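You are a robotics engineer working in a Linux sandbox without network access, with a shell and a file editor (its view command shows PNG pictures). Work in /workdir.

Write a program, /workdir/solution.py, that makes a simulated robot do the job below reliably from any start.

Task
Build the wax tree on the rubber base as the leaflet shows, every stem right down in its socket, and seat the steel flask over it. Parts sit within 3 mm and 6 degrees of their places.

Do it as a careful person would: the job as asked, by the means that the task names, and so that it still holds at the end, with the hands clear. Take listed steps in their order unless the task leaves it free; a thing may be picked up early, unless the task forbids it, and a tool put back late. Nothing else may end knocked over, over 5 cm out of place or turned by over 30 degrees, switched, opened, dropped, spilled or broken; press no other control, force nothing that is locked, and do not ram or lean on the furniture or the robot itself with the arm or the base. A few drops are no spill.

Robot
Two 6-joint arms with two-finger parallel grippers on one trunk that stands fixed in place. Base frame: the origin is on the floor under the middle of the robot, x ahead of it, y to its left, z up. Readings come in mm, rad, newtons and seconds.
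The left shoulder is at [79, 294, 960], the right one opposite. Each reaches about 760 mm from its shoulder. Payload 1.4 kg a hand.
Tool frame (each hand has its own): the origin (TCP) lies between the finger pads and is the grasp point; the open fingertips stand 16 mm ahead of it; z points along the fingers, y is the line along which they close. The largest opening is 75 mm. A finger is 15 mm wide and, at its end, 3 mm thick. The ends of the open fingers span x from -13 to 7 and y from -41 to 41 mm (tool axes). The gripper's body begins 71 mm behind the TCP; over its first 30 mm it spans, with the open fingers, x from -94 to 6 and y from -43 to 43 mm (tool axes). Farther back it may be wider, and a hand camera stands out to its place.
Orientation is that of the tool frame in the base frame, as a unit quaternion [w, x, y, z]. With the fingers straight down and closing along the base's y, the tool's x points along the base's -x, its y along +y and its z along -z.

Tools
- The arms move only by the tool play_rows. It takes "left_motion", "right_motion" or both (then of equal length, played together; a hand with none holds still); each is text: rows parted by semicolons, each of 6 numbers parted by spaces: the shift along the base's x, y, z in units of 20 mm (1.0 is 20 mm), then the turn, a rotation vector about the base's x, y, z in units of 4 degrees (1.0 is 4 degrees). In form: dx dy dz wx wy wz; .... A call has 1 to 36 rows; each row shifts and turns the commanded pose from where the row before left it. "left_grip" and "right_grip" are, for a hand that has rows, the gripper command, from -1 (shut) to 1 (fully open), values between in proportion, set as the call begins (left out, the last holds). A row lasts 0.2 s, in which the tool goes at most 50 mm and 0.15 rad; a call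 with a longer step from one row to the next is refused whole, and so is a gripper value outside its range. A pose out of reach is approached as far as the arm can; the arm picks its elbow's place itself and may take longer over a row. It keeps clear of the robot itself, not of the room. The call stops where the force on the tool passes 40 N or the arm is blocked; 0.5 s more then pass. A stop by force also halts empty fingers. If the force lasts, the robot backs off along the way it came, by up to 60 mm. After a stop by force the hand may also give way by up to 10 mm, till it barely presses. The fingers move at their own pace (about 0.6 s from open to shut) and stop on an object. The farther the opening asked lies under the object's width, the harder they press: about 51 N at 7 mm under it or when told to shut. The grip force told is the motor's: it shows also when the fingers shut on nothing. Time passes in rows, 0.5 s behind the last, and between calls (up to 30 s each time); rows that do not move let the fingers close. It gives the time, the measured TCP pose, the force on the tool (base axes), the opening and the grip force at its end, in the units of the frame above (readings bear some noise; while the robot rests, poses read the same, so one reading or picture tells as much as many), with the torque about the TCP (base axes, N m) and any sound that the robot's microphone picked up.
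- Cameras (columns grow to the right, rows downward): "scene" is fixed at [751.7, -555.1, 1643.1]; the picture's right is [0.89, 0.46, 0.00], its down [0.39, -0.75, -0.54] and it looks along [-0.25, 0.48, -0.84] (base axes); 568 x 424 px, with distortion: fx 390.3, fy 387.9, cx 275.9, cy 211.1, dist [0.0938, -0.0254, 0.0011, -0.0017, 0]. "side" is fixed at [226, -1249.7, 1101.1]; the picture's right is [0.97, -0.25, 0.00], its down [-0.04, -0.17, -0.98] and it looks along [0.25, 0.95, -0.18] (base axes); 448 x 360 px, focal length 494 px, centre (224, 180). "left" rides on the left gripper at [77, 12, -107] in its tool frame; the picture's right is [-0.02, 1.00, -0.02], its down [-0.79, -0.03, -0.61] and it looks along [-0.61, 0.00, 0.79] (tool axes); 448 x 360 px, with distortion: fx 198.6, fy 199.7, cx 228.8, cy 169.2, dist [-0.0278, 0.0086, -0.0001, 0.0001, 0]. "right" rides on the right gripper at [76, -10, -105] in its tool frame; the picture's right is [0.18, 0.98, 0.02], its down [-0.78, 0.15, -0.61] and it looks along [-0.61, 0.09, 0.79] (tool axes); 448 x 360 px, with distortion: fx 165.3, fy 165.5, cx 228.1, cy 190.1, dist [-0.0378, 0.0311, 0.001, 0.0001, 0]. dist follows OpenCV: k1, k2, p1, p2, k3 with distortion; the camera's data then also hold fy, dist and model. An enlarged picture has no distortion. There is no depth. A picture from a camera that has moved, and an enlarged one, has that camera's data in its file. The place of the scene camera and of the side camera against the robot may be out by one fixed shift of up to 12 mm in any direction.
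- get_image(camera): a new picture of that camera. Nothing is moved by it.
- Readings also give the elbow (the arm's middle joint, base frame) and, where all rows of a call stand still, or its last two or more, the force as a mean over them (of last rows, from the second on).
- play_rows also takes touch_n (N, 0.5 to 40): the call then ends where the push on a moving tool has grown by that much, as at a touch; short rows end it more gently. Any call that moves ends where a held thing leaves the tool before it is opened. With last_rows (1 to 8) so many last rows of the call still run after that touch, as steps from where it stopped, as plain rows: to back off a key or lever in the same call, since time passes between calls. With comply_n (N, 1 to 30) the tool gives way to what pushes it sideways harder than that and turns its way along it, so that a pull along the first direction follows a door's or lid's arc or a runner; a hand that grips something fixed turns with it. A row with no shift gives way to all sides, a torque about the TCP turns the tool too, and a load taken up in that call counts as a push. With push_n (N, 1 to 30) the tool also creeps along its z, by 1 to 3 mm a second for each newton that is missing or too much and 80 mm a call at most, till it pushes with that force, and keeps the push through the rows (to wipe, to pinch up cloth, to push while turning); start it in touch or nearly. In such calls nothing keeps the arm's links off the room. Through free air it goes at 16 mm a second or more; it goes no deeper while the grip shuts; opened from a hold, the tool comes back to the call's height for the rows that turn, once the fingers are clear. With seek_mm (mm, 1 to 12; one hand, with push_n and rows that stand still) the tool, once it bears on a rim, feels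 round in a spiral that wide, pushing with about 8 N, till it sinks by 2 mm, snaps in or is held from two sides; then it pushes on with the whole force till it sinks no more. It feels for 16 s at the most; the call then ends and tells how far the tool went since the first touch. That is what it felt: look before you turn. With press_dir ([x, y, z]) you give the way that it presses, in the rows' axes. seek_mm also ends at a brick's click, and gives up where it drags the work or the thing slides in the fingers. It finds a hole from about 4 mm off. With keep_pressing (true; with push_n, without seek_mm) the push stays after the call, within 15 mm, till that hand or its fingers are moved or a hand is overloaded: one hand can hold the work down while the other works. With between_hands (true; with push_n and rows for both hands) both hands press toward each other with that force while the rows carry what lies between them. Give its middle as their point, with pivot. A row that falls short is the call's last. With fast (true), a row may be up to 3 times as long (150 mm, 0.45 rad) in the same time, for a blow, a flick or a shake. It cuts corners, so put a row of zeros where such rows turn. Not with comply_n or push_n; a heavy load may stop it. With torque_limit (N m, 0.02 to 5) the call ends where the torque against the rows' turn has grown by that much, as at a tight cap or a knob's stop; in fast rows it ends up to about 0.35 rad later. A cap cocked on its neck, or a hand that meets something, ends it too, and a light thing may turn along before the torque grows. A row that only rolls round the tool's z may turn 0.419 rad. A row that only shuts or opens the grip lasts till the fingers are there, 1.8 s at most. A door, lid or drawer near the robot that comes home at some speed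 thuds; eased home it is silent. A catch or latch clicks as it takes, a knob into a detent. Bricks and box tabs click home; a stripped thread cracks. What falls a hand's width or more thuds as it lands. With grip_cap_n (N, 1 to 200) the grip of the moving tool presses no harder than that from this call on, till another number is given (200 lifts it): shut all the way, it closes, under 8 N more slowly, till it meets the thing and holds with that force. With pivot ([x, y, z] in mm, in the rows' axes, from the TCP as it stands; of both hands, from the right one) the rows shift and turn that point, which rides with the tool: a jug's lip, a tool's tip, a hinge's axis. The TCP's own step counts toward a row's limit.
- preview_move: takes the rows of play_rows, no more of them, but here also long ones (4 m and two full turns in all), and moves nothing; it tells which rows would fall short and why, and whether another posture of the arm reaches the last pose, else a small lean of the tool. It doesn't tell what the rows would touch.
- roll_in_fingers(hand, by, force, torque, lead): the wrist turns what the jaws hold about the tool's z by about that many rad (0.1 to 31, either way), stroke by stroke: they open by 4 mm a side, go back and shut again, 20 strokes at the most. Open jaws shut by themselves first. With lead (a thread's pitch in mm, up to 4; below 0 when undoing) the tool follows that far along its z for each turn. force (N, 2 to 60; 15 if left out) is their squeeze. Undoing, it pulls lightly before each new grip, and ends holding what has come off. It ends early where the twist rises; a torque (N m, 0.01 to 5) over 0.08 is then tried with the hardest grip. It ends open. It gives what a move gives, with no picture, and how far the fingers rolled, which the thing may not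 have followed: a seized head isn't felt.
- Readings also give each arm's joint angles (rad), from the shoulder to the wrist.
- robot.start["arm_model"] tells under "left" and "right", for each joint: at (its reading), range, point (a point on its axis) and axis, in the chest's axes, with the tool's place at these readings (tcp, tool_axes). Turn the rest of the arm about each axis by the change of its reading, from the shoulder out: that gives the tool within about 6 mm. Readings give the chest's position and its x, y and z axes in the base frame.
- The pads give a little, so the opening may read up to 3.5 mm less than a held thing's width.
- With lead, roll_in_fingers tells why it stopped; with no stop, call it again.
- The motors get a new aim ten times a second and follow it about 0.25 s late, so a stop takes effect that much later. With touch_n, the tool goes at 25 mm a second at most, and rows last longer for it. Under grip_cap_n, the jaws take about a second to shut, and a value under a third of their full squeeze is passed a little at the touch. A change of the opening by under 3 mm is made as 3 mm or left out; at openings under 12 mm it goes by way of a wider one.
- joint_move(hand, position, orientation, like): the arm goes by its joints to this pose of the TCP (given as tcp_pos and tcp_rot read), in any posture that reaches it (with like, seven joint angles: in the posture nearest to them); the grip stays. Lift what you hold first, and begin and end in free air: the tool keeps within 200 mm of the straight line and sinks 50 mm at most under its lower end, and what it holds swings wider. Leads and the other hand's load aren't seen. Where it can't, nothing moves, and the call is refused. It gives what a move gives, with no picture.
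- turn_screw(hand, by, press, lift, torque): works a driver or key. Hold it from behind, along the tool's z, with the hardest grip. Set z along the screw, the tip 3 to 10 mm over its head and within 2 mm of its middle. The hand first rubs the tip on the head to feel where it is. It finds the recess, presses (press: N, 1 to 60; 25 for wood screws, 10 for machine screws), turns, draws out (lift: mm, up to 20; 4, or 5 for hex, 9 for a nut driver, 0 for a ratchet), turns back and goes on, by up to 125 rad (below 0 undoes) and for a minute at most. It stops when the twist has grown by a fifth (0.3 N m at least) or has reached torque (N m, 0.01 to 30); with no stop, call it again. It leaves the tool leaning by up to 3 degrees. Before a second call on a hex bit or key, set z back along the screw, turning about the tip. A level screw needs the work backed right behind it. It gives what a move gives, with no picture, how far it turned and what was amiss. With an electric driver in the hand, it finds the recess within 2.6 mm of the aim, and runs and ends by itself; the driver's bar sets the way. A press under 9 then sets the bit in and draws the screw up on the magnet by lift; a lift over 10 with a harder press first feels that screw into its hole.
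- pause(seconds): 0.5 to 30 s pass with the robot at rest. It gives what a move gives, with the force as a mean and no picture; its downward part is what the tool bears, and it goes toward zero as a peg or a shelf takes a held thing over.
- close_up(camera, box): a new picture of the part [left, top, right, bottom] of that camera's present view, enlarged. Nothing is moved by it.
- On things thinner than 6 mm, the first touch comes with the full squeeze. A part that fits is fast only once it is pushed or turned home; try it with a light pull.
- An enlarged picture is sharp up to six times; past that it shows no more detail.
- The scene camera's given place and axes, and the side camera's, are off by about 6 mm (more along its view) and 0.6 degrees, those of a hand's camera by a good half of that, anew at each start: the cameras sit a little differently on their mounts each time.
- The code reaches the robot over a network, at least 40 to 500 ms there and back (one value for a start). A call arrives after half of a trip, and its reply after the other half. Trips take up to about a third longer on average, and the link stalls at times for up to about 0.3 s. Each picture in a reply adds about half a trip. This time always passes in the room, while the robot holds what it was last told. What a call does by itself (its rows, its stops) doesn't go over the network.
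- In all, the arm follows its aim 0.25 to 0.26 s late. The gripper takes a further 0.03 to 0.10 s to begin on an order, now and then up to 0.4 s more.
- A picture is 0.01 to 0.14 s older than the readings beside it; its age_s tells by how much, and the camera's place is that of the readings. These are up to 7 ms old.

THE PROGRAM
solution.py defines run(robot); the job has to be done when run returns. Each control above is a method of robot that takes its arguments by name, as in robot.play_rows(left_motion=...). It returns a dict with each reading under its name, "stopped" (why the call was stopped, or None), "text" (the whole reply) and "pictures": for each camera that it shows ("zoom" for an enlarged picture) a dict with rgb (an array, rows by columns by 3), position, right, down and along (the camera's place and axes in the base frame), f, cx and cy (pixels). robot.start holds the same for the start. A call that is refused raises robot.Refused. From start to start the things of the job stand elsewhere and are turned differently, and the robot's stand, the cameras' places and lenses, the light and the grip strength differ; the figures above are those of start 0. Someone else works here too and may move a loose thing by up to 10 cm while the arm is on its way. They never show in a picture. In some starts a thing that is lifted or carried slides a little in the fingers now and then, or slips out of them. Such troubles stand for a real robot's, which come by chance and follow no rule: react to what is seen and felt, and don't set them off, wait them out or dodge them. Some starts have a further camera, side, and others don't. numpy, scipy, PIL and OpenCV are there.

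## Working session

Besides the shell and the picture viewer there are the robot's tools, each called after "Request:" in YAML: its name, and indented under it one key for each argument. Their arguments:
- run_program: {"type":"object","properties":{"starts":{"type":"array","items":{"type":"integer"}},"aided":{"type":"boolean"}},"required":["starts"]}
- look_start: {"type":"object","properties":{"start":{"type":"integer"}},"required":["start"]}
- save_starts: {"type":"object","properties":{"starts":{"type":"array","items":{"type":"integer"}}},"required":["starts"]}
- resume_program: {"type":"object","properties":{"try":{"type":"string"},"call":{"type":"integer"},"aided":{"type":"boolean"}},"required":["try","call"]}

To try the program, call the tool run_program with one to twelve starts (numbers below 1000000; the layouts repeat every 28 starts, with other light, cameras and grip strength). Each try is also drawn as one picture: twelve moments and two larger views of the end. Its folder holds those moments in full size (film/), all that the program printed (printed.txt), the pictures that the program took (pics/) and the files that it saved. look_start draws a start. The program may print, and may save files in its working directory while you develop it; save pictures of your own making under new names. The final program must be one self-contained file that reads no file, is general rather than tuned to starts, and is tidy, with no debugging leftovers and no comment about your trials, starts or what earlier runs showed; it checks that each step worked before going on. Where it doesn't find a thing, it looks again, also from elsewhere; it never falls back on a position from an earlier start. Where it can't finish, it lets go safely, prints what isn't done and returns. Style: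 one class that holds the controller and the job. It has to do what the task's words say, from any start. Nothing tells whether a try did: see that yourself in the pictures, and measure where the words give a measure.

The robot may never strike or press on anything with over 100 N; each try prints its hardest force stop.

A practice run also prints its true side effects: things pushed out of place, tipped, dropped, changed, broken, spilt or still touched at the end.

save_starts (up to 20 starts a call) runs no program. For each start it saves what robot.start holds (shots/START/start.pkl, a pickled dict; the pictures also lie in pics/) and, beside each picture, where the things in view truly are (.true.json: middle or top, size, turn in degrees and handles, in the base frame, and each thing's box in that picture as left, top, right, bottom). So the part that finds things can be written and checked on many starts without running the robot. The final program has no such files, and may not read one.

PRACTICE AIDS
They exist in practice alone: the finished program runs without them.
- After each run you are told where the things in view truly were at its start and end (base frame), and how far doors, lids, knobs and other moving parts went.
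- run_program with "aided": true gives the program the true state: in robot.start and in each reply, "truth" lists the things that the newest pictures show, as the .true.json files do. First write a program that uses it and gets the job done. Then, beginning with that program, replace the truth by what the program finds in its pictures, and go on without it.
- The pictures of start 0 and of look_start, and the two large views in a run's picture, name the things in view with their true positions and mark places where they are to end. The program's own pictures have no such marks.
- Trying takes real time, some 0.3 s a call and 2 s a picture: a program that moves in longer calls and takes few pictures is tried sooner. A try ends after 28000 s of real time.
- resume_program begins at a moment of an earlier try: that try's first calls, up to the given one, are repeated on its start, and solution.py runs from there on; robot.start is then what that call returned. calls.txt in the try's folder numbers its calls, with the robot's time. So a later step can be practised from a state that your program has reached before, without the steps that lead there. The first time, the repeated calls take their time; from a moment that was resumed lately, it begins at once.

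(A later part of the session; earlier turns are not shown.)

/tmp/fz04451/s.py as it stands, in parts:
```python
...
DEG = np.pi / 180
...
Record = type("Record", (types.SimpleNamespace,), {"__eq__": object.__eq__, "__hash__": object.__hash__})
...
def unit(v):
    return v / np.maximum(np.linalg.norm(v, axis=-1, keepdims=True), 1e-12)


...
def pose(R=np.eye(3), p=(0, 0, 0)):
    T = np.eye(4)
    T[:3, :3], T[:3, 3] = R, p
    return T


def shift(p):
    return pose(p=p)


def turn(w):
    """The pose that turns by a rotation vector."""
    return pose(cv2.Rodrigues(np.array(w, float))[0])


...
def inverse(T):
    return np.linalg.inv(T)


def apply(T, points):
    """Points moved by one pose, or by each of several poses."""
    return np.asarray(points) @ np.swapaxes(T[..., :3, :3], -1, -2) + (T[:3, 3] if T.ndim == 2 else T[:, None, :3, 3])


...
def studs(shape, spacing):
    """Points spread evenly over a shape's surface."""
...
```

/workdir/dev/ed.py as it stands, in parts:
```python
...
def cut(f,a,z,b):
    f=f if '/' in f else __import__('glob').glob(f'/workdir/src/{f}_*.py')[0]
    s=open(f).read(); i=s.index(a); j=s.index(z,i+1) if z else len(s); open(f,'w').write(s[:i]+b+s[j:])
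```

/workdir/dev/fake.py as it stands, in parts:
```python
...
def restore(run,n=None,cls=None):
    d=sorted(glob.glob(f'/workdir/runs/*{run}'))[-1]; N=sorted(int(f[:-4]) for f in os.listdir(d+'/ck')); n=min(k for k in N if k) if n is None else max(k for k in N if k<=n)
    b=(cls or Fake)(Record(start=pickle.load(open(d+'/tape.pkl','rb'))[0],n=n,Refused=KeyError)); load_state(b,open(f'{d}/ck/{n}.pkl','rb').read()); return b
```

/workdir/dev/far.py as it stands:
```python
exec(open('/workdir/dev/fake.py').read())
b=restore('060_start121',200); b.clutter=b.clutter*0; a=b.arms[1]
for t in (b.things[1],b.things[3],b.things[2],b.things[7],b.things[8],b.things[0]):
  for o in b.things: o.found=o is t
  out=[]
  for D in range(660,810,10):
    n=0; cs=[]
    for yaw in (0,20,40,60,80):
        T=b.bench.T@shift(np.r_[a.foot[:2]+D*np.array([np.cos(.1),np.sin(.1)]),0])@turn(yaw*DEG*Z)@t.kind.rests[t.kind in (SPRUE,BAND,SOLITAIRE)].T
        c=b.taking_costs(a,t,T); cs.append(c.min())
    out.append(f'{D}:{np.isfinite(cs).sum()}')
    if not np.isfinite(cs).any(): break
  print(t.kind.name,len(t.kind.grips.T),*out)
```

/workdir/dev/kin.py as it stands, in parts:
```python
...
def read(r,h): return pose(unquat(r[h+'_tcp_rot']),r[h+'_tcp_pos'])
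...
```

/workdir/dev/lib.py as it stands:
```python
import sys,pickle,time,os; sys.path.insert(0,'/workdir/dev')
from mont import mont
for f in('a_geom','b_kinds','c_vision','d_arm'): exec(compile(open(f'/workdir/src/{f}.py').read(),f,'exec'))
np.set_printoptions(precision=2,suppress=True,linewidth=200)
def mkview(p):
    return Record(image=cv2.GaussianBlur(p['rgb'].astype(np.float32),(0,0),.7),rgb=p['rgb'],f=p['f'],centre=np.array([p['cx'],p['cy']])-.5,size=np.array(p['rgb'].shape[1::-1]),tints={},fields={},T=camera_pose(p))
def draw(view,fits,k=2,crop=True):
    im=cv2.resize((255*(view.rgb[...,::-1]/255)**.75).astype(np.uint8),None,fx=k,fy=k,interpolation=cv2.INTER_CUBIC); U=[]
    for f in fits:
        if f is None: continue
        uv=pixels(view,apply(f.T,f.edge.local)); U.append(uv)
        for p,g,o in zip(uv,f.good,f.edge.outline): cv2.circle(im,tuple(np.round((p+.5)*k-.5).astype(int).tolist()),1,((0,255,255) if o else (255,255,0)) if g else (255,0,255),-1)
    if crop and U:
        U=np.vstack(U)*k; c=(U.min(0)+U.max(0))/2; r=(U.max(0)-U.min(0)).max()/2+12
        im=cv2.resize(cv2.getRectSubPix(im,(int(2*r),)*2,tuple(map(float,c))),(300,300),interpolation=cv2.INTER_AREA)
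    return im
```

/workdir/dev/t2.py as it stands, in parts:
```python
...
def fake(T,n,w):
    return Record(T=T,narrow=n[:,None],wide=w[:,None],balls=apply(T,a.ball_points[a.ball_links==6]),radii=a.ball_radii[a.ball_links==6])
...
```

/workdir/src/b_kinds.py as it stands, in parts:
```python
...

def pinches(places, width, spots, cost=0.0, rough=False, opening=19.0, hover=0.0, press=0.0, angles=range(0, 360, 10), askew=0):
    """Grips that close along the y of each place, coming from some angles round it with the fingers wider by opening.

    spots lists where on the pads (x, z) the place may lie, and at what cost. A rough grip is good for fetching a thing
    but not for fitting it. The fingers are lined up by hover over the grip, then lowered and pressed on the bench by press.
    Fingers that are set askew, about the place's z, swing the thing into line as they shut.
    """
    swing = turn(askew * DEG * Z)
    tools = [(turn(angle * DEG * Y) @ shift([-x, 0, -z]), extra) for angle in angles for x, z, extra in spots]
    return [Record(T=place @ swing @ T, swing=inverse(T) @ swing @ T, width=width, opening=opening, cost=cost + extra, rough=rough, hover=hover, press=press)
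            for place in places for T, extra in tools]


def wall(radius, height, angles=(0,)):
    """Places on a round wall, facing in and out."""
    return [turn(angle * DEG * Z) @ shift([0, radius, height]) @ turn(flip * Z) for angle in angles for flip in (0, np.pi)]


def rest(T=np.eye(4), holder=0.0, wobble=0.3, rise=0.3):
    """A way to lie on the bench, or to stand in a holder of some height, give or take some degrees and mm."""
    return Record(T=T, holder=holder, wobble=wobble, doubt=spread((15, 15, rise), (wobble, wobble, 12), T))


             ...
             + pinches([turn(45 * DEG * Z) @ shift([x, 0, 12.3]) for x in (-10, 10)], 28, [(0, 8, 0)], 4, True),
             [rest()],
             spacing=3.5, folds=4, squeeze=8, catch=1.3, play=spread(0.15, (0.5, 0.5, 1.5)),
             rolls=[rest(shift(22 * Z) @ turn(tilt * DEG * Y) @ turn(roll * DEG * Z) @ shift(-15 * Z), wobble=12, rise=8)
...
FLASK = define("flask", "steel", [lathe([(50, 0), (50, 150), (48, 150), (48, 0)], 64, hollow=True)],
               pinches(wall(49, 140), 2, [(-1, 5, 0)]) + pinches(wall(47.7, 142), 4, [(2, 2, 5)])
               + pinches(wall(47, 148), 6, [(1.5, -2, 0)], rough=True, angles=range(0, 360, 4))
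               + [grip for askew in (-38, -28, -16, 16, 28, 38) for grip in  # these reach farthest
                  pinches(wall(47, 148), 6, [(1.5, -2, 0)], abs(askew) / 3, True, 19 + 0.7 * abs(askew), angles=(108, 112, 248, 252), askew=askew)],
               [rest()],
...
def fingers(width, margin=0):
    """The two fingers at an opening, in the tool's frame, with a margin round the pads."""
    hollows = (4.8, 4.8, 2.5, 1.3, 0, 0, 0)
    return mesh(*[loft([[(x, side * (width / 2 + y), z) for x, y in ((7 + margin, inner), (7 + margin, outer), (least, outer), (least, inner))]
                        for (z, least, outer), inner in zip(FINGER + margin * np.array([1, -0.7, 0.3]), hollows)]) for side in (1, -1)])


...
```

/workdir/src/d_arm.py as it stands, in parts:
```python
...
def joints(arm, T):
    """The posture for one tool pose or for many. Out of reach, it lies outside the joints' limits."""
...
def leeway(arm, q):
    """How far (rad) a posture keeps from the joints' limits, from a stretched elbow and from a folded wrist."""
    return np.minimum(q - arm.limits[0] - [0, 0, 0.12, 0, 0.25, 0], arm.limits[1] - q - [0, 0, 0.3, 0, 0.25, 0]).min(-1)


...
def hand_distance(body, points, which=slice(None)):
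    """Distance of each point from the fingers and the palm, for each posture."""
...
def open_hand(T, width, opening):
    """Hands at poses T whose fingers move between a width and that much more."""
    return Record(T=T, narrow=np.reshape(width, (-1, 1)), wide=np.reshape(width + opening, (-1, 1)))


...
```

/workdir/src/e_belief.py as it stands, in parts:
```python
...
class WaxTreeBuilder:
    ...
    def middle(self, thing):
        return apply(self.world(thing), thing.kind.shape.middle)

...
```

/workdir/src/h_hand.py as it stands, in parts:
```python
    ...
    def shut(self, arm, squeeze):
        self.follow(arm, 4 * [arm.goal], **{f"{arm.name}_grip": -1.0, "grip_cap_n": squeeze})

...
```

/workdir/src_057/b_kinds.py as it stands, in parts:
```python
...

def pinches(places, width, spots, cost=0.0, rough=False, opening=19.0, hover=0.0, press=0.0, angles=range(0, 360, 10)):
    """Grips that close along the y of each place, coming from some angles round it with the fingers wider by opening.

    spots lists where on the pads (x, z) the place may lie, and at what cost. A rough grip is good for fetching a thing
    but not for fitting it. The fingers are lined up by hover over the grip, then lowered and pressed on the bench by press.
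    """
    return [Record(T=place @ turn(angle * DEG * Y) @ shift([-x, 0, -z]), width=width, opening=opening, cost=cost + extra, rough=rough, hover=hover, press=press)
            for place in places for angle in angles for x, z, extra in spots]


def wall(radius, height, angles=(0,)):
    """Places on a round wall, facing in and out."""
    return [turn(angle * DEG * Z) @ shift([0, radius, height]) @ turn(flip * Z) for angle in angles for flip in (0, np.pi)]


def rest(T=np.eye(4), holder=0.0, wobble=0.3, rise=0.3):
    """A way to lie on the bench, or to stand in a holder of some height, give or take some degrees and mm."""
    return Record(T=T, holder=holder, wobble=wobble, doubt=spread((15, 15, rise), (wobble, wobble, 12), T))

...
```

```bash
cd /workdir && cat src/d_arm.py; cat /tmp/m.py; cat mk.sh rs.sh fz.sh final.py
```

```text
# ---------------------------------------------------------------- the arms
# Joints are counted here as: heading, three pitches (down is positive), swing, roll; all 0 with the arm stretched ahead.

AXES = np.array([Z, Y, Y, Y, Z, X])
JOINT_OFFSET = np.array([0.012, 0.015, 0.015, 0.03, 0.03, 0.05])  # how far the joints may be from their readings
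JOINT_DRIFT = np.array([0.002, 0.006, 0.006, 0.006, 0.006, 0.006])  # how much that changes over a radian of travel
JOINT_PLAY = np.array([0.003, 0.0015, 0.0015, 0.004, 0.005, 0.006])  # how much of it is new after each move
STIFFNESS = np.array([80, 80, 80, 10, 10, 10]) * 1000  # N mm for each rad that a joint is off its aim
BALL = mesh(lathe([(0.5, -0.9), (1, -0.35), (1, 0.35), (0.5, 0.9)], 7))
PALM = np.array([(-94, -43, -101), (6, 43, -71)])
PALM_SHAPE = mesh(cuboid(*PALM))
PALM_STUDS = studs(PALM_SHAPE, 22)
FINGER_STUDS = np.vstack([points[(points[:, 2] > low) & (points[:, 2] <= high)] for points, low, high in
                          ((studs(fingers(20), 5), -2, 17), (studs(fingers(20), 10), -30, -2), (studs(fingers(20), 18), -72, -30))])
FINE_STUDS = studs(fingers(20), 3)[studs(fingers(20), 3)[:, 2] > -35]
GRAZE = np.interp(np.r_[FINGER_STUDS[:, 2], PALM_STUDS[:, 2]], (-40, 5), (0, 4))  # fingertips may come nearer to the bench
TRAVEL_PACE = 32.0
STANDOFF = 35.0
OPEN_TO_LEAVE = 13.0
PASSING_COST = 7.0  # of passing a part from hand to hand
RELAY_COST = 38.0  # of setting it down and fetching it anew
RUN_UP = np.array([0.012, 0.014, 0.014, 0.02, 0.02, 0.02])  # travel after which a joint has forgotten how it stood
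DETOURS = np.random.default_rng(0).normal(0, RUN_UP, (3000, 6))


def describe_arm(name, start):
    """An arm's link lengths, joint limits and bulk, from the robot's own data."""
    model, moving = start["arm_model"][name], [0, 1, 3, 4, 5, 6]
    chest = start["chest position"][2] * Z
    points, axes = np.array(model["point"])[moving] + chest, unit(np.array(model["axis"])[moving])
    tool = pose(Rotation.from_matrix(np.transpose(model["tool_axes"])).as_matrix(), model["tcp"] + chest)
    wrist = points[5] + axes[5] * (axes[5] @ (points[4] - points[5]))
    foot = np.r_[points[0, :2], points[1, 2]]
    arm = Record(name=name, foot=foot, wrist=apply(inverse(tool), wrist),
                 lengths=np.linalg.norm(np.diff([foot, *points[1:4], wrist], axis=0), axis=1))
    arm.flange = turn(90 * DEG * Y) @ shift(-arm.wrist)
    q = joints(arm, tool)
    sign = np.sign(np.einsum("kij,kj,ki->k", links(arm, q)[:6, :3, :3], AXES, axes))
    arm.limits = arm.ends = np.sort(q + sign * (np.array(model["range"]).T - model["at"])[:, moving], axis=0)
    arm.ends[0, 2] = max(arm.ends[0, 2], 0.03)
    arm.mount = inverse(tool_pose(start, name)) @ camera_pose(start["pictures"][name])
    camera = apply(arm.mount, -14 * Z)
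    balls = ([(1, x * X, 45) for x in np.linspace(0, arm.lengths[1], 6)]
             + [(2, k * arm.lengths[2] * X + (1 - k) * 55 * Z, 36) for k in np.linspace(0, 1, 8)]
             + [(3, arm.lengths[3] * k * X + z * Z, 36) for k, z in ((0.5, 0), (1, 0), (1, 50))]
             + [(6, np.array([-44, 0, -125]), 33), (6, camera, 18)]
             + [(6, camera * [k, k, 1], 10) for k in (0, 0.2, 0.4, 0.6, 0.8)])
    arm.ball_links, arm.ball_points, arm.ball_radii = map(np.array, zip(*balls))
    return arm


def tool_pose(reply, name):
    return pose(Rotation.from_quat(np.roll(reply[f"{name}_tcp_rot"], -1)).as_matrix(), reply[f"{name}_tcp_pos"])


def camera_pose(picture):
    axes = np.transpose([picture["right"], picture["down"], picture["along"]])
    return pose(Rotation.from_matrix(axes).as_matrix(), picture["position"])


def links(arm, q):
    """The frames of the six joints and of the tool, for one posture or for many."""
    T, frames = np.eye(4), []
    for k, offset in enumerate([arm.foot, *np.outer(arm.lengths, X), 0 * X]):
        K, angle = np.pad(skew(AXES[k]), (0, 1)), q[..., k, None, None]
        T = T @ (shift(offset) + np.sin(angle) * K + (1 - np.cos(angle)) * (K @ K))
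        frames.append(T)
    return np.stack(frames + [T @ arm.flange], axis=-3)


def tool_at(arm, q):
    return links(arm, q)[..., 6, :, :]


def tool_motion(arm, q):
    """How the tool is nudged by each joint."""
    frames = links(arm, q)
    frames = inverse(frames[6]) @ frames[:6]
    axes = np.einsum("kij,kj->ki", frames[:, :3, :3], AXES)
    return np.c_[np.cross(frames[:, :3, 3], axes), axes].T


def pressing(arm, T, point, force):
    """Where to aim so that a tool that is held up at T presses on a point with a force. A soft arm does not press the way it is aimed."""
    q = joints(arm, T)
    return tool_at(arm, q + force @ (adjoint(shift(-point) @ T) @ tool_motion(arm, q))[:3] / STIFFNESS)


def stretch(arm, q):
    """A measure of how much the shoulder bears in a posture."""
    return 90 + np.linalg.norm((links(arm, q)[5, :3, 3] - arm.foot)[:2])


def bend(arm, out, up, pitch):
    """The three pitch joints that bring the fourth joint so far out and up from the shoulder."""
    upper, lower = arm.lengths[1:3]
    cosine = (out ** 2 + up ** 2 - upper ** 2 - lower ** 2) / (2 * upper * lower)
    elbow = np.arccos(np.clip(cosine, -1, 1)) - np.maximum(cosine - 1, 0)
    shoulder = np.arctan2(-up, out) - np.arctan2(lower * np.sin(elbow), upper + lower * np.cos(elbow))
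    return shoulder, elbow, pitch - shoulder - elbow


def joints(arm, T):
    """The posture for one tool pose or for many. Out of reach, it lies outside the joints' limits."""
    x, y, z = np.moveaxis(T[..., :3, :3] @ arm.wrist + T[..., :3, 3] - arm.foot, -1, 0)
    heading = np.arctan2(y, x)
    c, s = np.cos(heading)[..., None], np.sin(heading)[..., None]
    ahead, aside, above = c * T[..., 0, :3] + s * T[..., 1, :3], c * T[..., 1, :3] - s * T[..., 0, :3], T[..., 2, :3]
    pitch = np.arctan2(-above[..., 2], ahead[..., 2])
    top = np.sin(pitch)[..., None] * ahead + np.cos(pitch)[..., None] * above
    pitches = bend(arm, np.hypot(x, y) - arm.lengths[0] - arm.lengths[3] * np.cos(pitch), z + arm.lengths[3] * np.sin(pitch), pitch)
    return np.stack([heading, *pitches, np.arcsin(np.clip(aside[..., 2], -1, 1)), np.arctan2(top[..., 1], -top[..., 0])], axis=-1)


def leeway(arm, q):
    """How far (rad) a posture keeps from the joints' limits, from a stretched elbow and from a folded wrist."""
    return np.minimum(q - arm.limits[0] - [0, 0, 0.12, 0, 0.25, 0], arm.limits[1] - q - [0, 0, 0.3, 0, 0.25, 0]).min(-1)


def overreach(arm, q):
    """How far (rad) the worst of some postures lies beyond the joints' limits."""
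    return np.maximum(arm.limits[0] - q, q - arm.limits[1]).max()


def bulk(arm, q, narrow, wide):
    """The room that an arm takes in each of several postures while its fingers move between two openings."""
    frames = links(arm, np.atleast_2d(q))
    carriers = frames[:, arm.ball_links]
    balls = np.einsum("nkij,kj->nki", carriers[..., :3, :3], arm.ball_points) + carriers[..., :3, 3]
    narrow, wide = (np.broadcast_to(width, len(frames))[:, None] for width in (narrow, wide))
    return Record(T=frames[:, 6], balls=balls, radii=arm.ball_radii, narrow=narrow, wide=wide)


def hand_studs(body):
    """Points on the fingers and the palm."""
    side = np.r_[np.sign(FINGER_STUDS[:, 1]), np.zeros(len(PALM_STUDS))]
    return apply(body.T, np.vstack([FINGER_STUDS, PALM_STUDS]) + (side * (body.wide / 2 - 10))[..., None] * Y)


def box_distance(dx, dy, dz):
    outside = np.sqrt(np.maximum(dx, 0) ** 2 + np.maximum(dy, 0) ** 2 + np.maximum(dz, 0) ** 2)
    return outside + np.minimum(np.maximum(np.maximum(dx, dy), dz), 0)


def hand_distance(body, points, which=slice(None)):
    """Distance of each point from the fingers and the palm, for each posture."""
    x, y, z = np.moveaxis(apply(inverse(body.T[which]), points), -1, 0)
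    y, least, thickness = np.abs(y), np.interp(z, FINGER[:, 0], FINGER[:, 1]), np.interp(z, FINGER[:, 0], FINGER[:, 2])
    finger = box_distance(np.maximum(0.77 * (least - x), x - 7),
                          np.maximum(body.narrow[which] / 2 - y, y - body.wide[which] / 2 - thickness), np.maximum(z - 16, -71 - z))
    return np.minimum(finger, box_distance(*[np.maximum(low - v, v - high) for v, low, high in zip((x, y, z), *PALM)]))


def open_hand(T, width, opening):
    """Hands at poses T whose fingers move between a width and that much more."""
    return Record(T=T, narrow=np.reshape(width, (-1, 1)), wide=np.reshape(width + opening, (-1, 1)))


@functools.lru_cache
def own_costs(kind):
    """What each grip costs by itself. It is no good if more of the hand than its pads touches the part."""
    grips, points = kind.grips, studs(kind.shape, kind.shape.radius / 12)
    spare = np.minimum(grips.opening - 9, 10)
    hands = open_hand(grips.T, grips.width + grips.opening - spare, spare)
    room = np.min([hand_distance(hands, share).min(1) for share in np.array_split(points, 16)], axis=0)
    return grips.cost + np.where(room > 1.2, 3 / np.clip(room, 1, 3), np.inf)


@functools.cache
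def relay_costs(kind):
    """What it costs to set a part down from each grip and to fetch it anew: more if the hand can't lay it down as it should lie."""
    dive = (kind.rests[0].T @ kind.twins[:, None] @ kind.grips.T)[..., 2, 2].min(0)
    return RELAY_COST * np.interp(dive, (-0.6, -0.3), (1, 2))


def fingertips(place, yaw, pitch, roll):
    """The pose of a hand whose shut fingertips are at a place."""
    return shift(place) @ turn(yaw * DEG * Z) @ turn(pitch * DEG * Y) @ turn(roll * DEG * X) @ turn(90 * DEG * Y) @ shift([-2.5, 0, -16])


def touch(T, cost=0.0, hover=0.0, press=0.0):
    """A way to set shut fingers on a part, told like a grip."""
    return Record(T=T, width=0.0, opening=0.0, cost=cost, rough=True, hover=hover, press=press)


@functools.cache
def hooks(kind):
    """Ways to draw a lying ring over the bench with shut fingertips: dipped steeply into its hole, or else pressed on its far wall."""
    points, ways = apply(turn(90 * DEG * X), studs(kind.shape, 1.5)), []
    for yaw, side in itertools.product(np.arange(0, 360, 10) * DEG, (1, -1)):
        for (pitch, place), roll in itertools.product(((57, (2, 0, 2.3)), (72, (0.7, 0, 1.2))), (12, 45)):
            ways.append(touch(turn(yaw * Z) @ fingertips(place, 0, pitch, side * roll), roll / 45, 9, 0.5))
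        for (far, cost), (pitch, roll) in itertools.product(((13.5, 8), (10.5, 11), (0, 28), (-8, 30)), ((26, 89), (29, 85), (35, 85), (35, 60), (45, 30))):
            T = turn(yaw * Z) @ fingertips([far, 0, 10], 0, pitch, side * roll)
            for _ in range(5):
                T[2, 3] -= hand_distance(open_hand(T[None], 0, 0), points).min()
            ways.append(touch(T, cost, 9, 3))
    ways = table(ways)
    ways.T = turn(-90 * DEG * X) @ ways.T
    return ways


# Ways to set shut fingertips before one side of a ring that stands in the rack, and the sense in which that swivels it on its stem.
PRODS = table([Record(sense=np.sign(x), **vars(touch(fingertips([x, -9, 0], *angles))))
               for x, *angles in itertools.product((-10, 10), (60, 90, 120), (25, 40, 55, 75), range(-90, 91, 45))])


def may_pass(thing):
    """Whether a part may go from hand to hand: a ring always, another wax part only if it has fallen over."""
    return thing.kind in TIERS or thing.kind not in BULKY and thing.rest.T[2, 2] < 0.95


def passing_costs(giver, kind, held, width, opening):
    """What it costs the other hand, for each twin of each grip, to take over a part that a hand holds like this."""
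    tools = (held @ kind.twins[:, None] @ kind.grips.T).reshape(-1, 4, 4)
    cost = np.resize(np.where(kind.grips.hover > 0, np.inf, own_costs(kind)), len(tools))
    cost += np.interp(tools[:, 2, 2], (-0.85, -0.5, 0.5), (4, 0, 0), np.inf, np.inf)  # the wrists can't turn the hands to face each other
    points = [FINE_STUDS + np.sign(FINE_STUDS) * Y * (span / 2 - 10) for span in (width, width + opening)]
    points = np.vstack(points + [hand_studs(open_hand(np.eye(4), width, 0))[0]])
    margins = np.interp(points[:, 2], (-50, -30), (16, 0))
    for back, stride, weight in ((0, 9, 0), (0, 1, 12), (12, 1, 4)):
        live = np.isfinite(cost)
        poses = tools[live] @ shift(-back * Z)
        taker = open_hand(poses, *[np.resize(span, len(live))[live] for span in (kind.grips.width, kind.grips.opening)])
        room = (hand_distance(taker, points[::stride]) - margins[::stride]).min(1)
        for body, owner in ((taker, giver), (open_hand(inverse(poses), width, opening), giver.other)):
            carried = owner.ball_links == 6
            room = np.minimum(room, (hand_distance(body, owner.ball_points[carried]) - owner.ball_radii[carried] - 6).min(1))
        cost[live] += np.where(room > 2, weight / np.clip(room, 1, 10), np.inf)
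    return cost.reshape(len(kind.twins), -1)


@functools.cache
def passing_table(giver, kind, k):
    return passing_costs(giver, kind, inverse(kind.grips.T[k]), kind.grips.width[k], min(kind.grips.opening[k], OPEN_TO_LEAVE)).min(0)


def onward_costs(arm, thing, taking, fitting):
    """What it costs to seat a part from each grip of a hand, given both hands' fitting costs. Grips that are cheap to take may pass it on."""
    kind, onward = thing.kind, fitting[arm].copy()
    for k in np.argsort(taking)[:80 * may_pass(thing)]:
        if taking[k] + PASSING_COST + 4 + fitting[arm.other].min() < (taking + onward).min():
            onward[k] = min(onward[k], PASSING_COST + (passing_table(arm, kind, k) + fitting[arm.other]).min())
    return onward


def arm_distance(body, points):
    """Distance of the arm's links and of its camera from the nearest of some points, for each posture."""
    return (KDTree(points).query(body.balls, distance_upper_bound=120)[0] - body.radii).min(1)


def arms_distance(body, rival):
    """Distance between an arm in each of its postures and the other arm in any of its postures."""
    guard = body.radii + np.where(np.arange(len(body.radii)) < 17, 38, 6)
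    room = (KDTree(hand_studs(rival).reshape(-1, 3)).query(body.balls, distance_upper_bound=150)[0] - guard).min(1)
    for centres in rival.balls:
        between_balls = np.linalg.norm(body.balls[:, :, None] - centres, axis=-1) - (body.radii + guard)[:, None] / 2
        room = np.minimum(room, (np.minimum(between_balls.min(1), hand_distance(body, centres)) - guard).min(1))
    return room


def trunk_distance(body):
    """Distance of an arm's wrist and hand from the robot's trunk and from its own upper arm."""
    centres = np.concatenate([body.balls[:, 14:], apply(body.T, [(0, 0, -15), (-44, 0, -75)])], axis=1)
    beam = np.hypot(np.maximum(centres[..., 0] - 165, 0), np.maximum(centres[..., 2] - 950, 0))
    own = (np.linalg.norm(centres[:, :, None] - body.balls[:, None, :8], axis=-1) - body.radii[:8]).min(2)
    return (np.minimum(np.minimum(beam, own), centres[..., 0] - 50) - np.r_[body.radii[14:], 45, 70]).min(1)


def lookouts(arm, random):
    """Many postures from which an arm's camera might watch, with the camera's pose in each."""
    heading, out, up, pitch, swing, roll = random.uniform([-1.4, 80, -130, -0.3, -1.2, -1.9], [1.4, 480, 330, 2.1, 1.2, 1.9], (16000, 6)).T
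    q = np.stack([heading, *bend(arm, out, up, pitch), swing, roll], axis=-1)
    q = q[leeway(arm, q) > 0.12]
    q = q[trunk_distance(bulk(arm, q, 0, 75)) > 25]
    return Record(q=q, eye=tool_at(arm, q) @ arm.mount)


def raised(arm, q, height, drawn_in):
    """A posture with the tool lifted to at least some height and drawn toward the shoulder."""
    frames = links(arm, q)
    x, y, up = frames[3, :3, 3] - frames[1, :3, 3]
    up += max(height - frames[6, 2, 3], 0)
    longest = max(np.linalg.norm(frames[3, :3, 3] - frames[1, :3, 3]), 0.98 * arm.lengths[1:3].sum())
    out = min(max(np.hypot(x, y) - drawn_in, min(np.hypot(x, y), 150)), np.sqrt(max(longest ** 2 - up ** 2, 0)))
    return np.clip(np.r_[q[0], bend(arm, out, up, q[1:4].sum()), q[4:]], arm.limits[0] + 0.08, arm.limits[1] - 0.08)


def run_up_for(arm, T, way):
    """Where the joints start from to come to T against way: each travels far enough to forget how it stood."""
    q = joints(arm, T)
    straight = joints(arm, shift(way) @ T) - q
    starts = np.sign(straight + DETOURS) * np.maximum(np.abs(straight + DETOURS), RUN_UP)
    return starts[np.linalg.norm((starts - straight) @ tool_motion(arm, q).T * [1, 1, 1, 70, 70, 70], axis=1).argmin()]


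def eased_path(arm, stops, pace):
    """Postures, one a row, that lead through some stops and slow down at each. pace is in mm a row."""
    path = [stops[0]]
    for a, b in itertools.pairwise(stops):
        poses = tool_at(arm, np.linspace(a, b, 9))
        length = 8 * max(max(distance, 280 * angle) for distance, angle in map(gap, poses, poses[1:]))
        share = np.linspace(0, 1, int(np.ceil(1.5 * (length - 0.1) / pace)) + 1)[1:, None]
        path += list(a + (b - a) * share ** 2 * (3 - 2 * share))


def straight_path(arm, A, B, pace):
    """Postures, one a row, that take the tool straight from A to B."""
    distance, angle = gap(A, B)
    rows = int(max(distance, 150 * angle) / pace) + 1
    return joints(arm, np.array([between(A, B, (row + 1) / rows) for row in range(rows)]))


# ---------------------------------------------------------------- the bench

BENCH_HEIGHT = 740.0  # where the search for the bench's top begins
HANDY_PLACE = 380 * X  # where both arms work with ease
EASY_REACH = 590.0
OFF_TRUNK = 290.0  # from how far ahead the trunk leaves room for any grip
CELL = 5.0
LEVELS = np.r_[0, RACK_HEIGHT, 40:361:20]  # heights at which the room over the bench is charted
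BENCH_GRID = np.stack(np.meshgrid(np.arange(100, 1000, CELL), np.arange(-750, 750, CELL), [0.0], indexing="ij"), axis=-1)[:, :, 0]


def cells(points):
    """Index into the bench's maps for each point."""
    index = np.rint((points[..., :2] - BENCH_GRID[0, 0, :2]) / CELL).astype(int)
    return tuple(np.moveaxis(np.clip(index, 0, np.array(BENCH_GRID.shape[:2]) - 1), -1, 0))


def remoteness(arm, points):
    """How far some points lie outside the part of the bench where an arm can take any grip."""
    return np.maximum(np.linalg.norm((points - arm.foot)[..., :2], axis=-1) - EASY_REACH, 0) + np.maximum(OFF_TRUNK - points[..., 0], 0)


def beyond_front_edge(bare):
    """The cells between the robot and the bench: its edge is the straight line along which the bare top ends most often."""
    columns = np.flatnonzero(bare.any(0))
    front = bare.argmax(0)[columns]
    lines = front[:-25, None] + ((front[25:] - front[:-25]) / (columns[25:] - columns[:-25]))[:, None] * (np.arange(bare.shape[1]) - columns[:-25, None])
    ahead = lines[:, columns] - front
    return np.arange(len(bare))[:, None] < lines[np.argmax((np.abs(ahead) < 2).sum(1) - (ahead > 3).sum(1))] + 3
exec(open('/workdir/dev/fake.py').read())
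b=restore('060_start119',1700); f=b.flask; arm=b.arms[1]; print(b.taking_costs(arm,f,b.world(f),45*Z).min()); b.clutter*=0; u=unit((b.middle(f)-arm.foot)*[1,1,0])
print(own_costs(FLASK)[-48:].round().reshape(6,8).tolist())
for r in range(730,800,10):
    T=shift(arm.foot*[1,1,0]+r*u+b.bench.T[2,3]*Z); c=b.taking_costs(arm,f,T,45*Z); g=cheapest(FLASK,FLASK.grips,c)
    print(r,c.min().round(1),g.opening,round(np.arcsin(-(T@g.T)[2,2])/DEG),joints(arm,T@g.T).round(2))
#!/bin/sh
cat src/[a-y]_*.py dev/debug.py dev/$1.py > solution.py && python3 -m py_compile solution.py
#!/bin/sh
# rs.sh RUN CALL [python statements] : solution.py that resumes from a checkpoint
d=$(ls -d runs/*$1 | tail -1)
python3 - "$d" "$2" "${3:-b.build()}" > dev/xr.py <<'PY'
import sys,base64
print(f"def main(b):\n    load_state(b,base64.b64decode(STATE)); b.robot.n={sys.argv[2]}\n    {sys.argv[3]}")
print('STATE=',base64.b64encode(open(f'{sys.argv[1]}/ck/{sys.argv[2]}.pkl','rb').read()))
import pickle,zlib,numpy as np
st=pickle.load(open(sys.argv[1]+'/tape.pkl','rb'))[0]
for p in st['pictures'].values(): p['rgb']=np.zeros_like(p['rgb'])
print('START=pickle.loads(zlib.decompress(base64.b64decode(',base64.b64encode(zlib.compress(pickle.dumps(st))),')))')
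PY
./mk.sh xr
#!/bin/sh
export OMP_NUM_THREADS=1 OPENBLAS_NUM_THREADS=1; S=$(date +%s | cut -c7-)
python3 dev/fuzz.py $1 ${S}1 ${2:-200} & python3 dev/fuzz.py $1 ${S}2 ${2:-200}; wait
[ -n "$3" ] && python3 -c "
import pickle; a,b=[pickle.load(open(f'/tmp/miss$S{i}.pkl','rb')) for i in (1,2)]; print(*[a[k][:45] for k in a if k in b],sep=' | ')"
true
import glob,re,ast,collections,sys
text=''.join(open(f).read() for f in sorted(glob.glob('/workdir/src/[a-y]_*.py')))
text=''.join(l for l in text.splitlines(True) if not l.rstrip().endswith('# DEV'))
text=re.sub(r',\n\s+\)\n',')\n',text)
text=re.sub(r'\n+(# -{20,})',r'\n\n\n\1',text); text=re.sub(r'\n+(    # -{20,})',r'\n\n\1',text)
text=text.rstrip()+'\n'
out=sys.argv[1] if len(sys.argv)>1 else '/workdir/solution.py'
open(out,'w').write(text)
tree=ast.parse(text); words=collections.Counter(re.findall(r'[A-Za-z_]\w*',re.sub(r'""".*?"""|#[^\n]*','',text,flags=re.S)))
import builtins,symtable
top=symtable.symtable(text,'s','exec'); defined={s.get_name() for s in top.get_symbols() if s.is_assigned() or s.is_imported() or s.is_namespace()}
def walk(t):
    for s in t.get_symbols():
        if s.is_global() and s.get_name() not in defined and not hasattr(builtins,s.get_name()): print('UNDEFINED',s.get_name(),t.get_name())
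    for c in t.get_children(): walk(c)
walk(top)
print('unused globals',[n for n in defined if words[n]<2])
loads={n.attr for n in ast.walk(tree) if isinstance(n,ast.Attribute) and isinstance(n.ctx,ast.Load)}
stores={n.attr for n in ast.walk(tree) if isinstance(n,ast.Attribute) and isinstance(n.ctx,ast.Store)}|{k.arg for n in ast.walk(tree) if isinstance(n,ast.Call) and getattr(n.func,'id','')=='Record' for k in n.keywords if k.arg}
methods={f.name for c in tree.body if isinstance(c,ast.ClassDef) for f in c.body if isinstance(f,ast.FunctionDef)}
print('unused attrs',stores-loads,'unused methods',methods-loads)
print('self attrs undefined',{n.attr for n in ast.walk(tree) if isinstance(n,ast.Attribute) and getattr(n.value,'id','')=='self'}-stores-methods)
for f in ast.walk(tree):
    if isinstance(f,ast.FunctionDef):
        L={n.id for n in ast.walk(f) if isinstance(n,ast.Name) and isinstance(n.ctx,ast.Load)}|{n.target.id for n in ast.walk(f) if isinstance(n,ast.AugAssign) and isinstance(n.target,ast.Name) and 0}
        S={n.id for n in ast.walk(f) if isinstance(n,ast.Name) and isinstance(n.ctx,ast.Store)}|{a.arg for a in f.args.args}
        if S-L-{'_','self'}: print('unused in',f.name,S-L-{'_','self'})
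n=[len(l) for l in text.split('\n')]; print(len(n),'lines; over 120/130/140/160:',*[sum(k>m for k in n) for m in (120,130,140,160)])
```

```bash
cd /workdir && export OMP_NUM_THREADS=1 OPENBLAS_NUM_THREADS=1 && cat dev/ed.py && python3 - <<'E'
exec(open('/workdir/dev/ed.py').read())
cut('b','def pinches(','def wall(','''def pinches(places, width, spots, cost=0.0, rough=False, opening=19.0, hover=0.0, press=0.0, angles=range(0, 360, 10)):
    """Grips that close along the y of each place, coming from some angles round it with the fingers wider by opening.

    spots lists where on the pads (x, z) the place may lie, and at what cost. A rough grip is good for fetching a thing
    but not for fitting it. The fingers are lined up by hover over the grip, then lowered and pressed on the bench by press.
    """
    return [Record(T=place @ turn(angle * DEG * Y) @ shift([-x, 0, -z]), width=width, opening=opening, cost=cost + extra,
                   rough=rough, hover=hover, press=press, swing=pose())
            for place in places for angle in angles for x, z, extra in spots]


def short_of(grip, back, inward):
    """A grip on the flask's rim that is made from a little short of its place, with wide fingers. The flask swings in as they shut."""
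    T = shift(-back * np.sign(grip.T[0, 2]) * X - inward * Y) @ grip.T
    return Record(**vars(grip) | {"T": T, "swing": inverse(grip.T) @ T, "opening": grip.opening + 2 * inward, "cost": back / 2, "hover": 9})


''')
cut('b','''               + [grip for askew in''','''               [rest()],
               spacing=10''','''               + [short_of(grip, *way) for grip in pinches(wall(47, 148), 6, [(3, -2, 0)], rough=True, angles=(108, 252))
                  for way in ((14, 5), (22, 9), (28, 16))],
''')
E
sed -i 's/own_costs(FLASK)\[-48:\].round().reshape(6,8)/own_costs(FLASK)[-12:].round().reshape(4,3)/; s/range(730,800,10)/range(735,790,5)/' /tmp/m.py; ./mk.sh x6; python3 /tmp/m.py; python3 dev/far.py 2>&1 | tail -12 | cut -c1-220
```

```text
def sub(f,a,b,n=1):
    f=f if '/' in f else __import__('glob').glob(f'/workdir/src/{f}_*.py')[0]
    s=open(f).read(); assert a in s,(f,a); assert n==0 or s.count(a)==1,('many',a); open(f,'w').write(s.replace(a,b))
def cut(f,a,z,b):
    f=f if '/' in f else __import__('glob').glob(f'/workdir/src/{f}_*.py')[0]
    s=open(f).read(); i=s.index(a); j=s.index(z,i+1) if z else len(s); open(f,'w').write(s[:i]+b+s[j:])
inf
[[8.0, 13.0, inf], [inf, inf, inf], [8.0, 13.0, inf], [inf, inf, inf]]
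735 3.3 19.0 18 [ 0.12 -0.36  0.53  0.17 -0.36  0.12]
740 3.9 19.0 18 [ 0.12 -0.32  0.45  0.21 -0.36  0.12]
745 9.8 29.0 18 [ 0.13 -0.37  0.54  0.14  0.12 -0.04]
750 10.3 29.0 18 [ 0.13 -0.33  0.47  0.18  0.12 -0.04]
755 14.6 29.0 18 [ 0.13 -0.29  0.38  0.23  0.12 -0.04]
760 16.3 37.0 18 [ 0.12 -0.31  0.42  0.2   0.13 -0.04]
765 inf 19.0 -90 [ 0.18  1.62 -2.54 -0.65  0.   -0.18]
770 inf 19.0 -90 [ 0.18  1.64 -2.6  -0.61  0.   -0.18]
775 inf 19.0 -90 [ 0.18  1.65 -2.65 -0.57  0.   -0.18]
780 inf 19.0 -90 [ 0.18  1.67 -2.7  -0.53  0.   -0.18]
785 inf 19.0 -90 [ 0.18  1.68 -2.76 -0.49  0.   -0.18]
flask 336 660:5 670:5 680:5 690:5 700:5 710:5 720:5 730:5 740:5 750:5 760:5 770:0
hub 1692 660:5 670:5 680:5 690:5 700:5 710:5 720:5 730:0
sprue 252 660:5 670:5 680:5 690:5 700:5 710:5 720:5 730:5 740:5 750:3 760:3 770:3 780:1 790:0
wide band 2808 660:3 670:3 680:3 690:3 700:3 710:2 720:2 730:2 740:0
solitaire 2451 660:3 670:3 680:3 690:3 700:2 710:2 720:2 730:0
base 432 660:5 670:5 680:5 690:5 700:5 710:0
```

```bash
cd /workdir && export OMP_NUM_THREADS=1 OPENBLAS_NUM_THREADS=1 && cat > /tmp/m2.py <<'E'
exec(open('/workdir/dev/fake.py').read())
b=restore('060_start119',1700); f=b.flask; arm=b.arms[1]; u=unit((b.middle(f)-arm.foot)*[1,1,0])
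print(np.linalg.norm((b.middle(f)-arm.foot)[:2]), b.middle(f), b.bench.T[2,3], arm.foot, arm.lengths)
pts=studs(FLASK.shape, FLASK.shape.radius/12)
for ang in (100,102,104,106,108,112):
  for x in (1.5,3,4.5):
    g0=pinches(wall(47,148),6,[(x,-2,0)],rough=True,angles=(ang,))[0]
    best=None
    for back in range(0,36,2):
      for inward in range(0,21,2):
        g=short_of(g0,back,inward); h=open_hand(g.T[None],6+g.opening-10,10)
        if hand_distance(h,pts).min()>1.2: best=(back,inward,g); break
    if best:
        g=best[2]; out=[]
        for lift in (45*Z,45*Z-20*X):
          rr=0
          for r in range(730,810,2):
            T=shift(arm.foot*[1,1,0]+r*u+b.bench.T[2,3]*Z)@FLASK.twins@g.T
            if leeway(arm,joints(arm,np.array([T,shift(lift)@T]))).min(0).max()>0.02: rr=r
          out.append(rr)
        print(ang-90,x,best[:2],'depth',(150-apply(g.T,[7,0,16])[2]).round(1),out)
E
python3 /tmp/m2.py
```

```text
769.1803603327605 [ 824.97 -219.65  818.76] 745.3832551906903 [  60.  -300.   959.9] [ 19.97 264.06 252.26  73.96]
10 3 (6, 10) depth 9.1 [766, 770]
10 4.5 (16, 14) depth 7.6 [774, 778]
12 1.5 (6, 10) depth 11.1 [762, 766]
12 3 (14, 10) depth 9.7 [768, 774]
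12 4.5 (22, 14) depth 8.2 [776, 780]
14 1.5 (12, 10) depth 11.7 [762, 768]
14 3 (18, 10) depth 10.2 [768, 774]
14 4.5 (26, 14) depth 8.8 [774, 780]
16 1.5 (16, 10) depth 12.2 [762, 768]
16 3 (22, 10) depth 10.8 [768, 774]
16 4.5 (28, 10) depth 9.4 [772, 778]
18 1.5 (20, 10) depth 12.8 [760, 768]
18 3 (26, 14) depth 11.4 [766, 772]
18 4.5 (30, 10) depth 9.9 [770, 776]
22 1.5 (26, 14) depth 13.8 [754, 762]
22 3 (30, 14) depth 12.5 [758, 766]
22 4.5 (34, 14) depth 11.1 [760, 768]
```

```bash
cd /workdir && export OMP_NUM_THREADS=1 OPENBLAS_NUM_THREADS=1 && python3 - <<'E'
exec(open('/workdir/dev/ed.py').read())
cut('b','''               + [short_of(grip, *way)''','''               [rest()],
               spacing=10''','''               + [short_of(grip, back, inward) for angle, x, back, inward in ((108, 1.5, 16, 8), (106, 3, 22, 11), (104, 4.5, 26, 14))
                  for grip in pinches(wall(47, 148), 6, [(x, -2, 0)], rough=True, angles=[angle])],
''')
E
./mk.sh x6; sed -i 's/own_costs(FLASK)\[-12:\].round().reshape(4,3)/own_costs(FLASK)[-6:].round()/' /tmp/m.py; python3 /tmp/m.py; ls runs/060_start119/ck | sort -n | head -5; cat dev/x6.py; cat dev/debug.py | head -120
```

```text
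17.488460766675676
[10.0, 10.0, 13.0, inf, 15.0, 15.0]
735 3.3 19.0 18 [ 0.12 -0.36  0.53  0.17 -0.36  0.12]
740 3.9 19.0 18 [ 0.12 -0.32  0.45  0.21 -0.36  0.12]
745 11.4 35.0 18 [ 0.07 -0.37  0.56  0.13 -0.06  0.02]
750 11.8 35.0 18 [ 0.13 -0.35  0.5   0.16  0.13 -0.04]
755 12.8 35.0 18 [ 0.13 -0.3   0.42  0.2   0.13 -0.04]
760 15.1 41.0 16 [ 0.12 -0.33  0.5   0.12  0.14 -0.04]
765 16.1 41.0 16 [ 0.12 -0.29  0.41  0.16  0.14 -0.04]
770 17.6 47.0 14 [ 0.08 -0.29  0.44  0.09 -0.08  0.02]
775 20.7 47.0 14 [ 0.11 -0.25  0.36  0.14  0.14 -0.04]
780 inf 19.0 -90 [ 0.18  1.67 -2.7  -0.53  0.   -0.18]
785 inf 19.0 -90 [ 0.18  1.68 -2.76 -0.49  0.   -0.18]
0.pkl
168.pkl
171.pkl
176.pkl
183.pkl
def main(b):
    try: b.build()
    finally: b.finish()

# ================= DEV harness
import pickle, time, traceback, os
np.set_printoptions(precision=2, suppress=True, linewidth=220)
SAVE = False; VIEW = []
MAXFAIL = 20
import io, zlib, base64
def shared():
    S = {}
    for k in set(PARTS):
        S[k.name] = k
        for i, r in enumerate(k.rests+k.falls): S[k.name, i] = r
    return S
def seat_table(things):
    return [sprue_seat(things[0]), flask_seat(things[0])]+[hub_seat(things[2], i) for i in range(3)]+[x for h in things[3:6] for k in TIERS for x in ring_seats(h, k)]
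def dump_state(b):
    ids = {id(v): k for k, v in shared().items()}; ids.update({id(a.lookouts): 'none' for a in b.arms}); ids[id(Record)] = 'Record'; f = io.BytesIO()
    class P(pickle.Pickler):
        def persistent_id(_, o): return ids.get(id(o))
    P(f).dump(({k: v for k, v in vars(b).items() if k not in ('robot', 'film', 'meas', 'arr', 'cases', 'last_fit', 'pending')}, seat_table(b.things))); return zlib.compress(f.getvalue())
def load_state(b, data):
    S = shared() | {'none': None, 'Record': Record}; L = [a.lookouts for a in b.arms]
    class U(pickle.Unpickler):
        def persistent_load(_, k): return S[k]
    V, old = U(io.BytesIO(zlib.decompress(data))).load(); fresh = b.frames; vars(b).update(V); new = dict(zip(old, seat_table(b.things)))
    for f, g in zip(b.frames, fresh):
        for k, v in vars(g).items(): vars(f).setdefault(k, v)
    for t in b.things:
        if not hasattr(t, 'witness'): t.witness, t.sure = np.zeros(3), t.found
    b.surveyed = V.get('surveyed', True); b.flask = b.things[1]
    for a, l in zip(b.arms, L): a.lookouts = l; vars(a).setdefault('free_trim', a.trim)
    for t in b.things:
        for k in ('seat', 'bound_for'):
            if getattr(t, k, None) in new: setattr(t, k, new[getattr(t, k)])
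LOG = open('log.txt', 'w')
def log(*a): print(*a, file=LOG, flush=True)
def draw(view, fits, k=1):
    im = cv2.resize((255*(view.rgb[..., ::-1]/255)**.75).astype(np.uint8), None, fx=k, fy=k, interpolation=cv2.INTER_CUBIC)
    for f in fits:
        if f is None: continue
        for p, g, o in zip(pixels(view, apply(f.T, f.edge.local)), f.good, f.edge.outline):
            cv2.circle(im, tuple(np.round((p+.5)*k-.5).astype(int).tolist()), 0 if g else 1, ((0, 255, 255) if o else (255, 255, 0)) if g else (255, 0, 255), -1)
    return im
class Tap:
    def __init__(s, robot): s.r = robot; s.start = globals().get('START', robot.start); s.Refused = robot.Refused; s.n = 0; s.tape = []; s.wait = 0
    def __getattr__(s, name):
        def call(**k):
            s.n += 1; t = time.time()
            try: r = getattr(s.r, name)(**k)
            except s.Refused as e:
                s.tape.append((name, k, str(e))); log(f'[{s.n}] refused', name, e); raise
            finally: s.wait += time.time()-t
            s.tape.append((name, k, {a: ({c: {x: y for x, y in p.items() if x != 'rgb'} for c, p in b.items()} if a == 'pictures' else b) for a, b in r.items() if a != 'text'}))
            if r.get('stopped') or 'out of reach' in r['text'] or 'sound' in r['text'] or 'heard' in r['text']: log(f'[{s.n}] !!', [l for l in r['text'].split('\n') if not l.startswith(('left_', 'right_', 'chest', 'clock'))])
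            return r
        return call
class Dbg(WaxTreeBuilder):
    def __init__(s, robot):
        s.film = {}; s.meas = []; s.arr = []; s.cases = []; super().__init__(robot)
    def checkpoint(s):
        os.makedirs('ck', exist_ok=True); open(f'ck/{s.robot.n}.pkl', 'wb').write(dump_state(s)); log(f'  ck [{s.robot.n}]')
        if s.failures > MAXFAIL: raise KeyError('gave up')
    def note_fit(s, arm, thing, seat):
        m = s.misfit(thing, seat).all; log(f'  fit [{s.robot.n}]', m[:3].round(1), (m[3:]/DEG).round(1), 'F', np.round(s.reply[arm.name+'_ft_force']), 'lag', difference(tool_at(arm, arm.goal), arm.T)[:3].round(1))
    def note_arrival(s, arm, start): s.pending = (arm, start)
    def observe(s, arm, *things, **k):
        r = super().observe(arm, *things, **k)
        if getattr(s, 'pending', None):
            a, st = s.pending; s.pending = None; s.arr.append(dict(n=s.robot.n, arm=a.name, start=st, goal=a.goal, trim=a.trim, lead=a.lead, read=a.read, q=a.q, err=a.errors.copy(), J=a.motion[:, :6]))
        return r
    def keep(s, view, tag):
        view.fits = getattr(view, 'fits', [])+[s.last_fit]; view.tags = getattr(view, 'tags', [])+[tag]
        s.film[view.n] = (view.camera.name+' '+' '.join(view.tags), cv2.imencode('.jpg', draw(view, view.fits), [1, 88])[1].tobytes())
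    def photograph(s, *a, **k):
        v = super().photograph(*a, **k); v.n = s.robot.n; VIEW[:] = [v]; return v
    def track(s, view, thing):
        s.quiet = True; s.tries = 0
        if SAVE:
            g, J = s.relation(thing, view.camera); m = s.middle(thing); eye = s.world(view.camera)
            s.cases.append((view.n, view.camera.name, thing.kind.name, g, J@s.doubt@J.T, eye, m, [(i.shape.points, i.shape.faces, i.T, i.colour, i.middle, i.radius) for i in s.scenery(view.camera) if i.owner is not thing and occluders([i], eye, m, thing.kind.shape.radius+5)]))
        ok = super().track(view, thing); s.quiet = False; s.report(view, thing, thing.kind, ok); return ok
    def measure(s, view, frame, kind, *a, **k):
        ok = super().measure(view, frame, kind, *a, **k)
        if getattr(s, 'quiet', 0): s.tries += 1
        else: s.tries = 1; s.report(view, frame, kind, ok)
        return ok
    def report(s, view, frame, kind, ok):
        f = s.last_fit; name = getattr(kind, 'name', 'fingers')[:6]; view = view if hasattr(view, 'n') else VIEW[0]
        if ok: s.meas.append((view.n, view.camera.name, name, f.T, f.info, {a.name: a.read for a in s.arms}, frame.parent is s.bench, s.world(frame), getattr(frame, 'name', '')))
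        t = f'{name} '+(f'q{f.quality:.2f} n{f.support} s{f.stem.sum()}/{len(f.stem)} m{f.twist@np.linalg.solve(s.last_doubt, f.twist):.0f}' if f else '-')+('*'*(s.tries-1) if ok else ' NO')
        log(f'      [{view.n}] {view.camera.name} {t}', np.r_[f.twist[:3], f.twist[3:]/DEG].round(1) if f else ''); s.keep(view, t)
    def identify(s, view, kind, places):
        ok = super().identify(view, kind, places); f = s.last_fit
        log(f'    [{view.n}] identify', view.camera.name, kind.name, places[0].round(), f and round(f.quality, 2), ok)
        if not hasattr(view, 'fits'): s.keep(view, f'?{kind.name[:6]} {f and round(f.quality, 2)}')
        return ok
def run(robot):
    tap = Tap(robot); t0 = time.time(); b = Dbg(tap)
    try: main(b)
    except Exception: log(traceback.format_exc()); print(traceback.format_exc().strip().split('\n')[-1])
    finally:
        if 'truth' in robot.start:
            for c in ('left', 'right', 'scene'): tap.get_image(camera=c)
        print('seated', sum(t.seated for t in b.things[1:]), f'calls {tap.n} time {time.time()-t0:.0f} wait {tap.wait:.0f} peak {__import__("resource").getrusage(0).ru_maxrss//1024} MB')
        pickle.dump(b.film, open('film.pkl', 'wb')); pickle.dump(b.cases, open('cases.pkl', 'wb')); pickle.dump(b.arr, open('arr.pkl', 'wb')); pickle.dump(b.meas, open('meas.pkl', 'wb')); pickle.dump((tap.start, tap.tape), open('tape.pkl', 'wb'))
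```

```bash
cd /workdir && export OMP_NUM_THREADS=1 OPENBLAS_NUM_THREADS=1 && sed -i 's/(106, 3, 22, 11)/(106, 3, 21, 11)/' src/b_kinds.py && ./rs.sh 060_start119 168 "f=b.flask
    for k in range(8):
        try:
            if b.troubled: b.recover()
            b.troubled=False
            c=[a for a in b.arms if a.load]
            if c: b.deliver(c[0])
            elif f.seat: break
            else: b.fetch(b.seats_away(f,200),[f])
        except RuntimeError as e: log('TROUBLE',b.robot.n,e); b.troubled=True; b.failures+=1
    b.finish()"; echo ok
```

```text
ok
```

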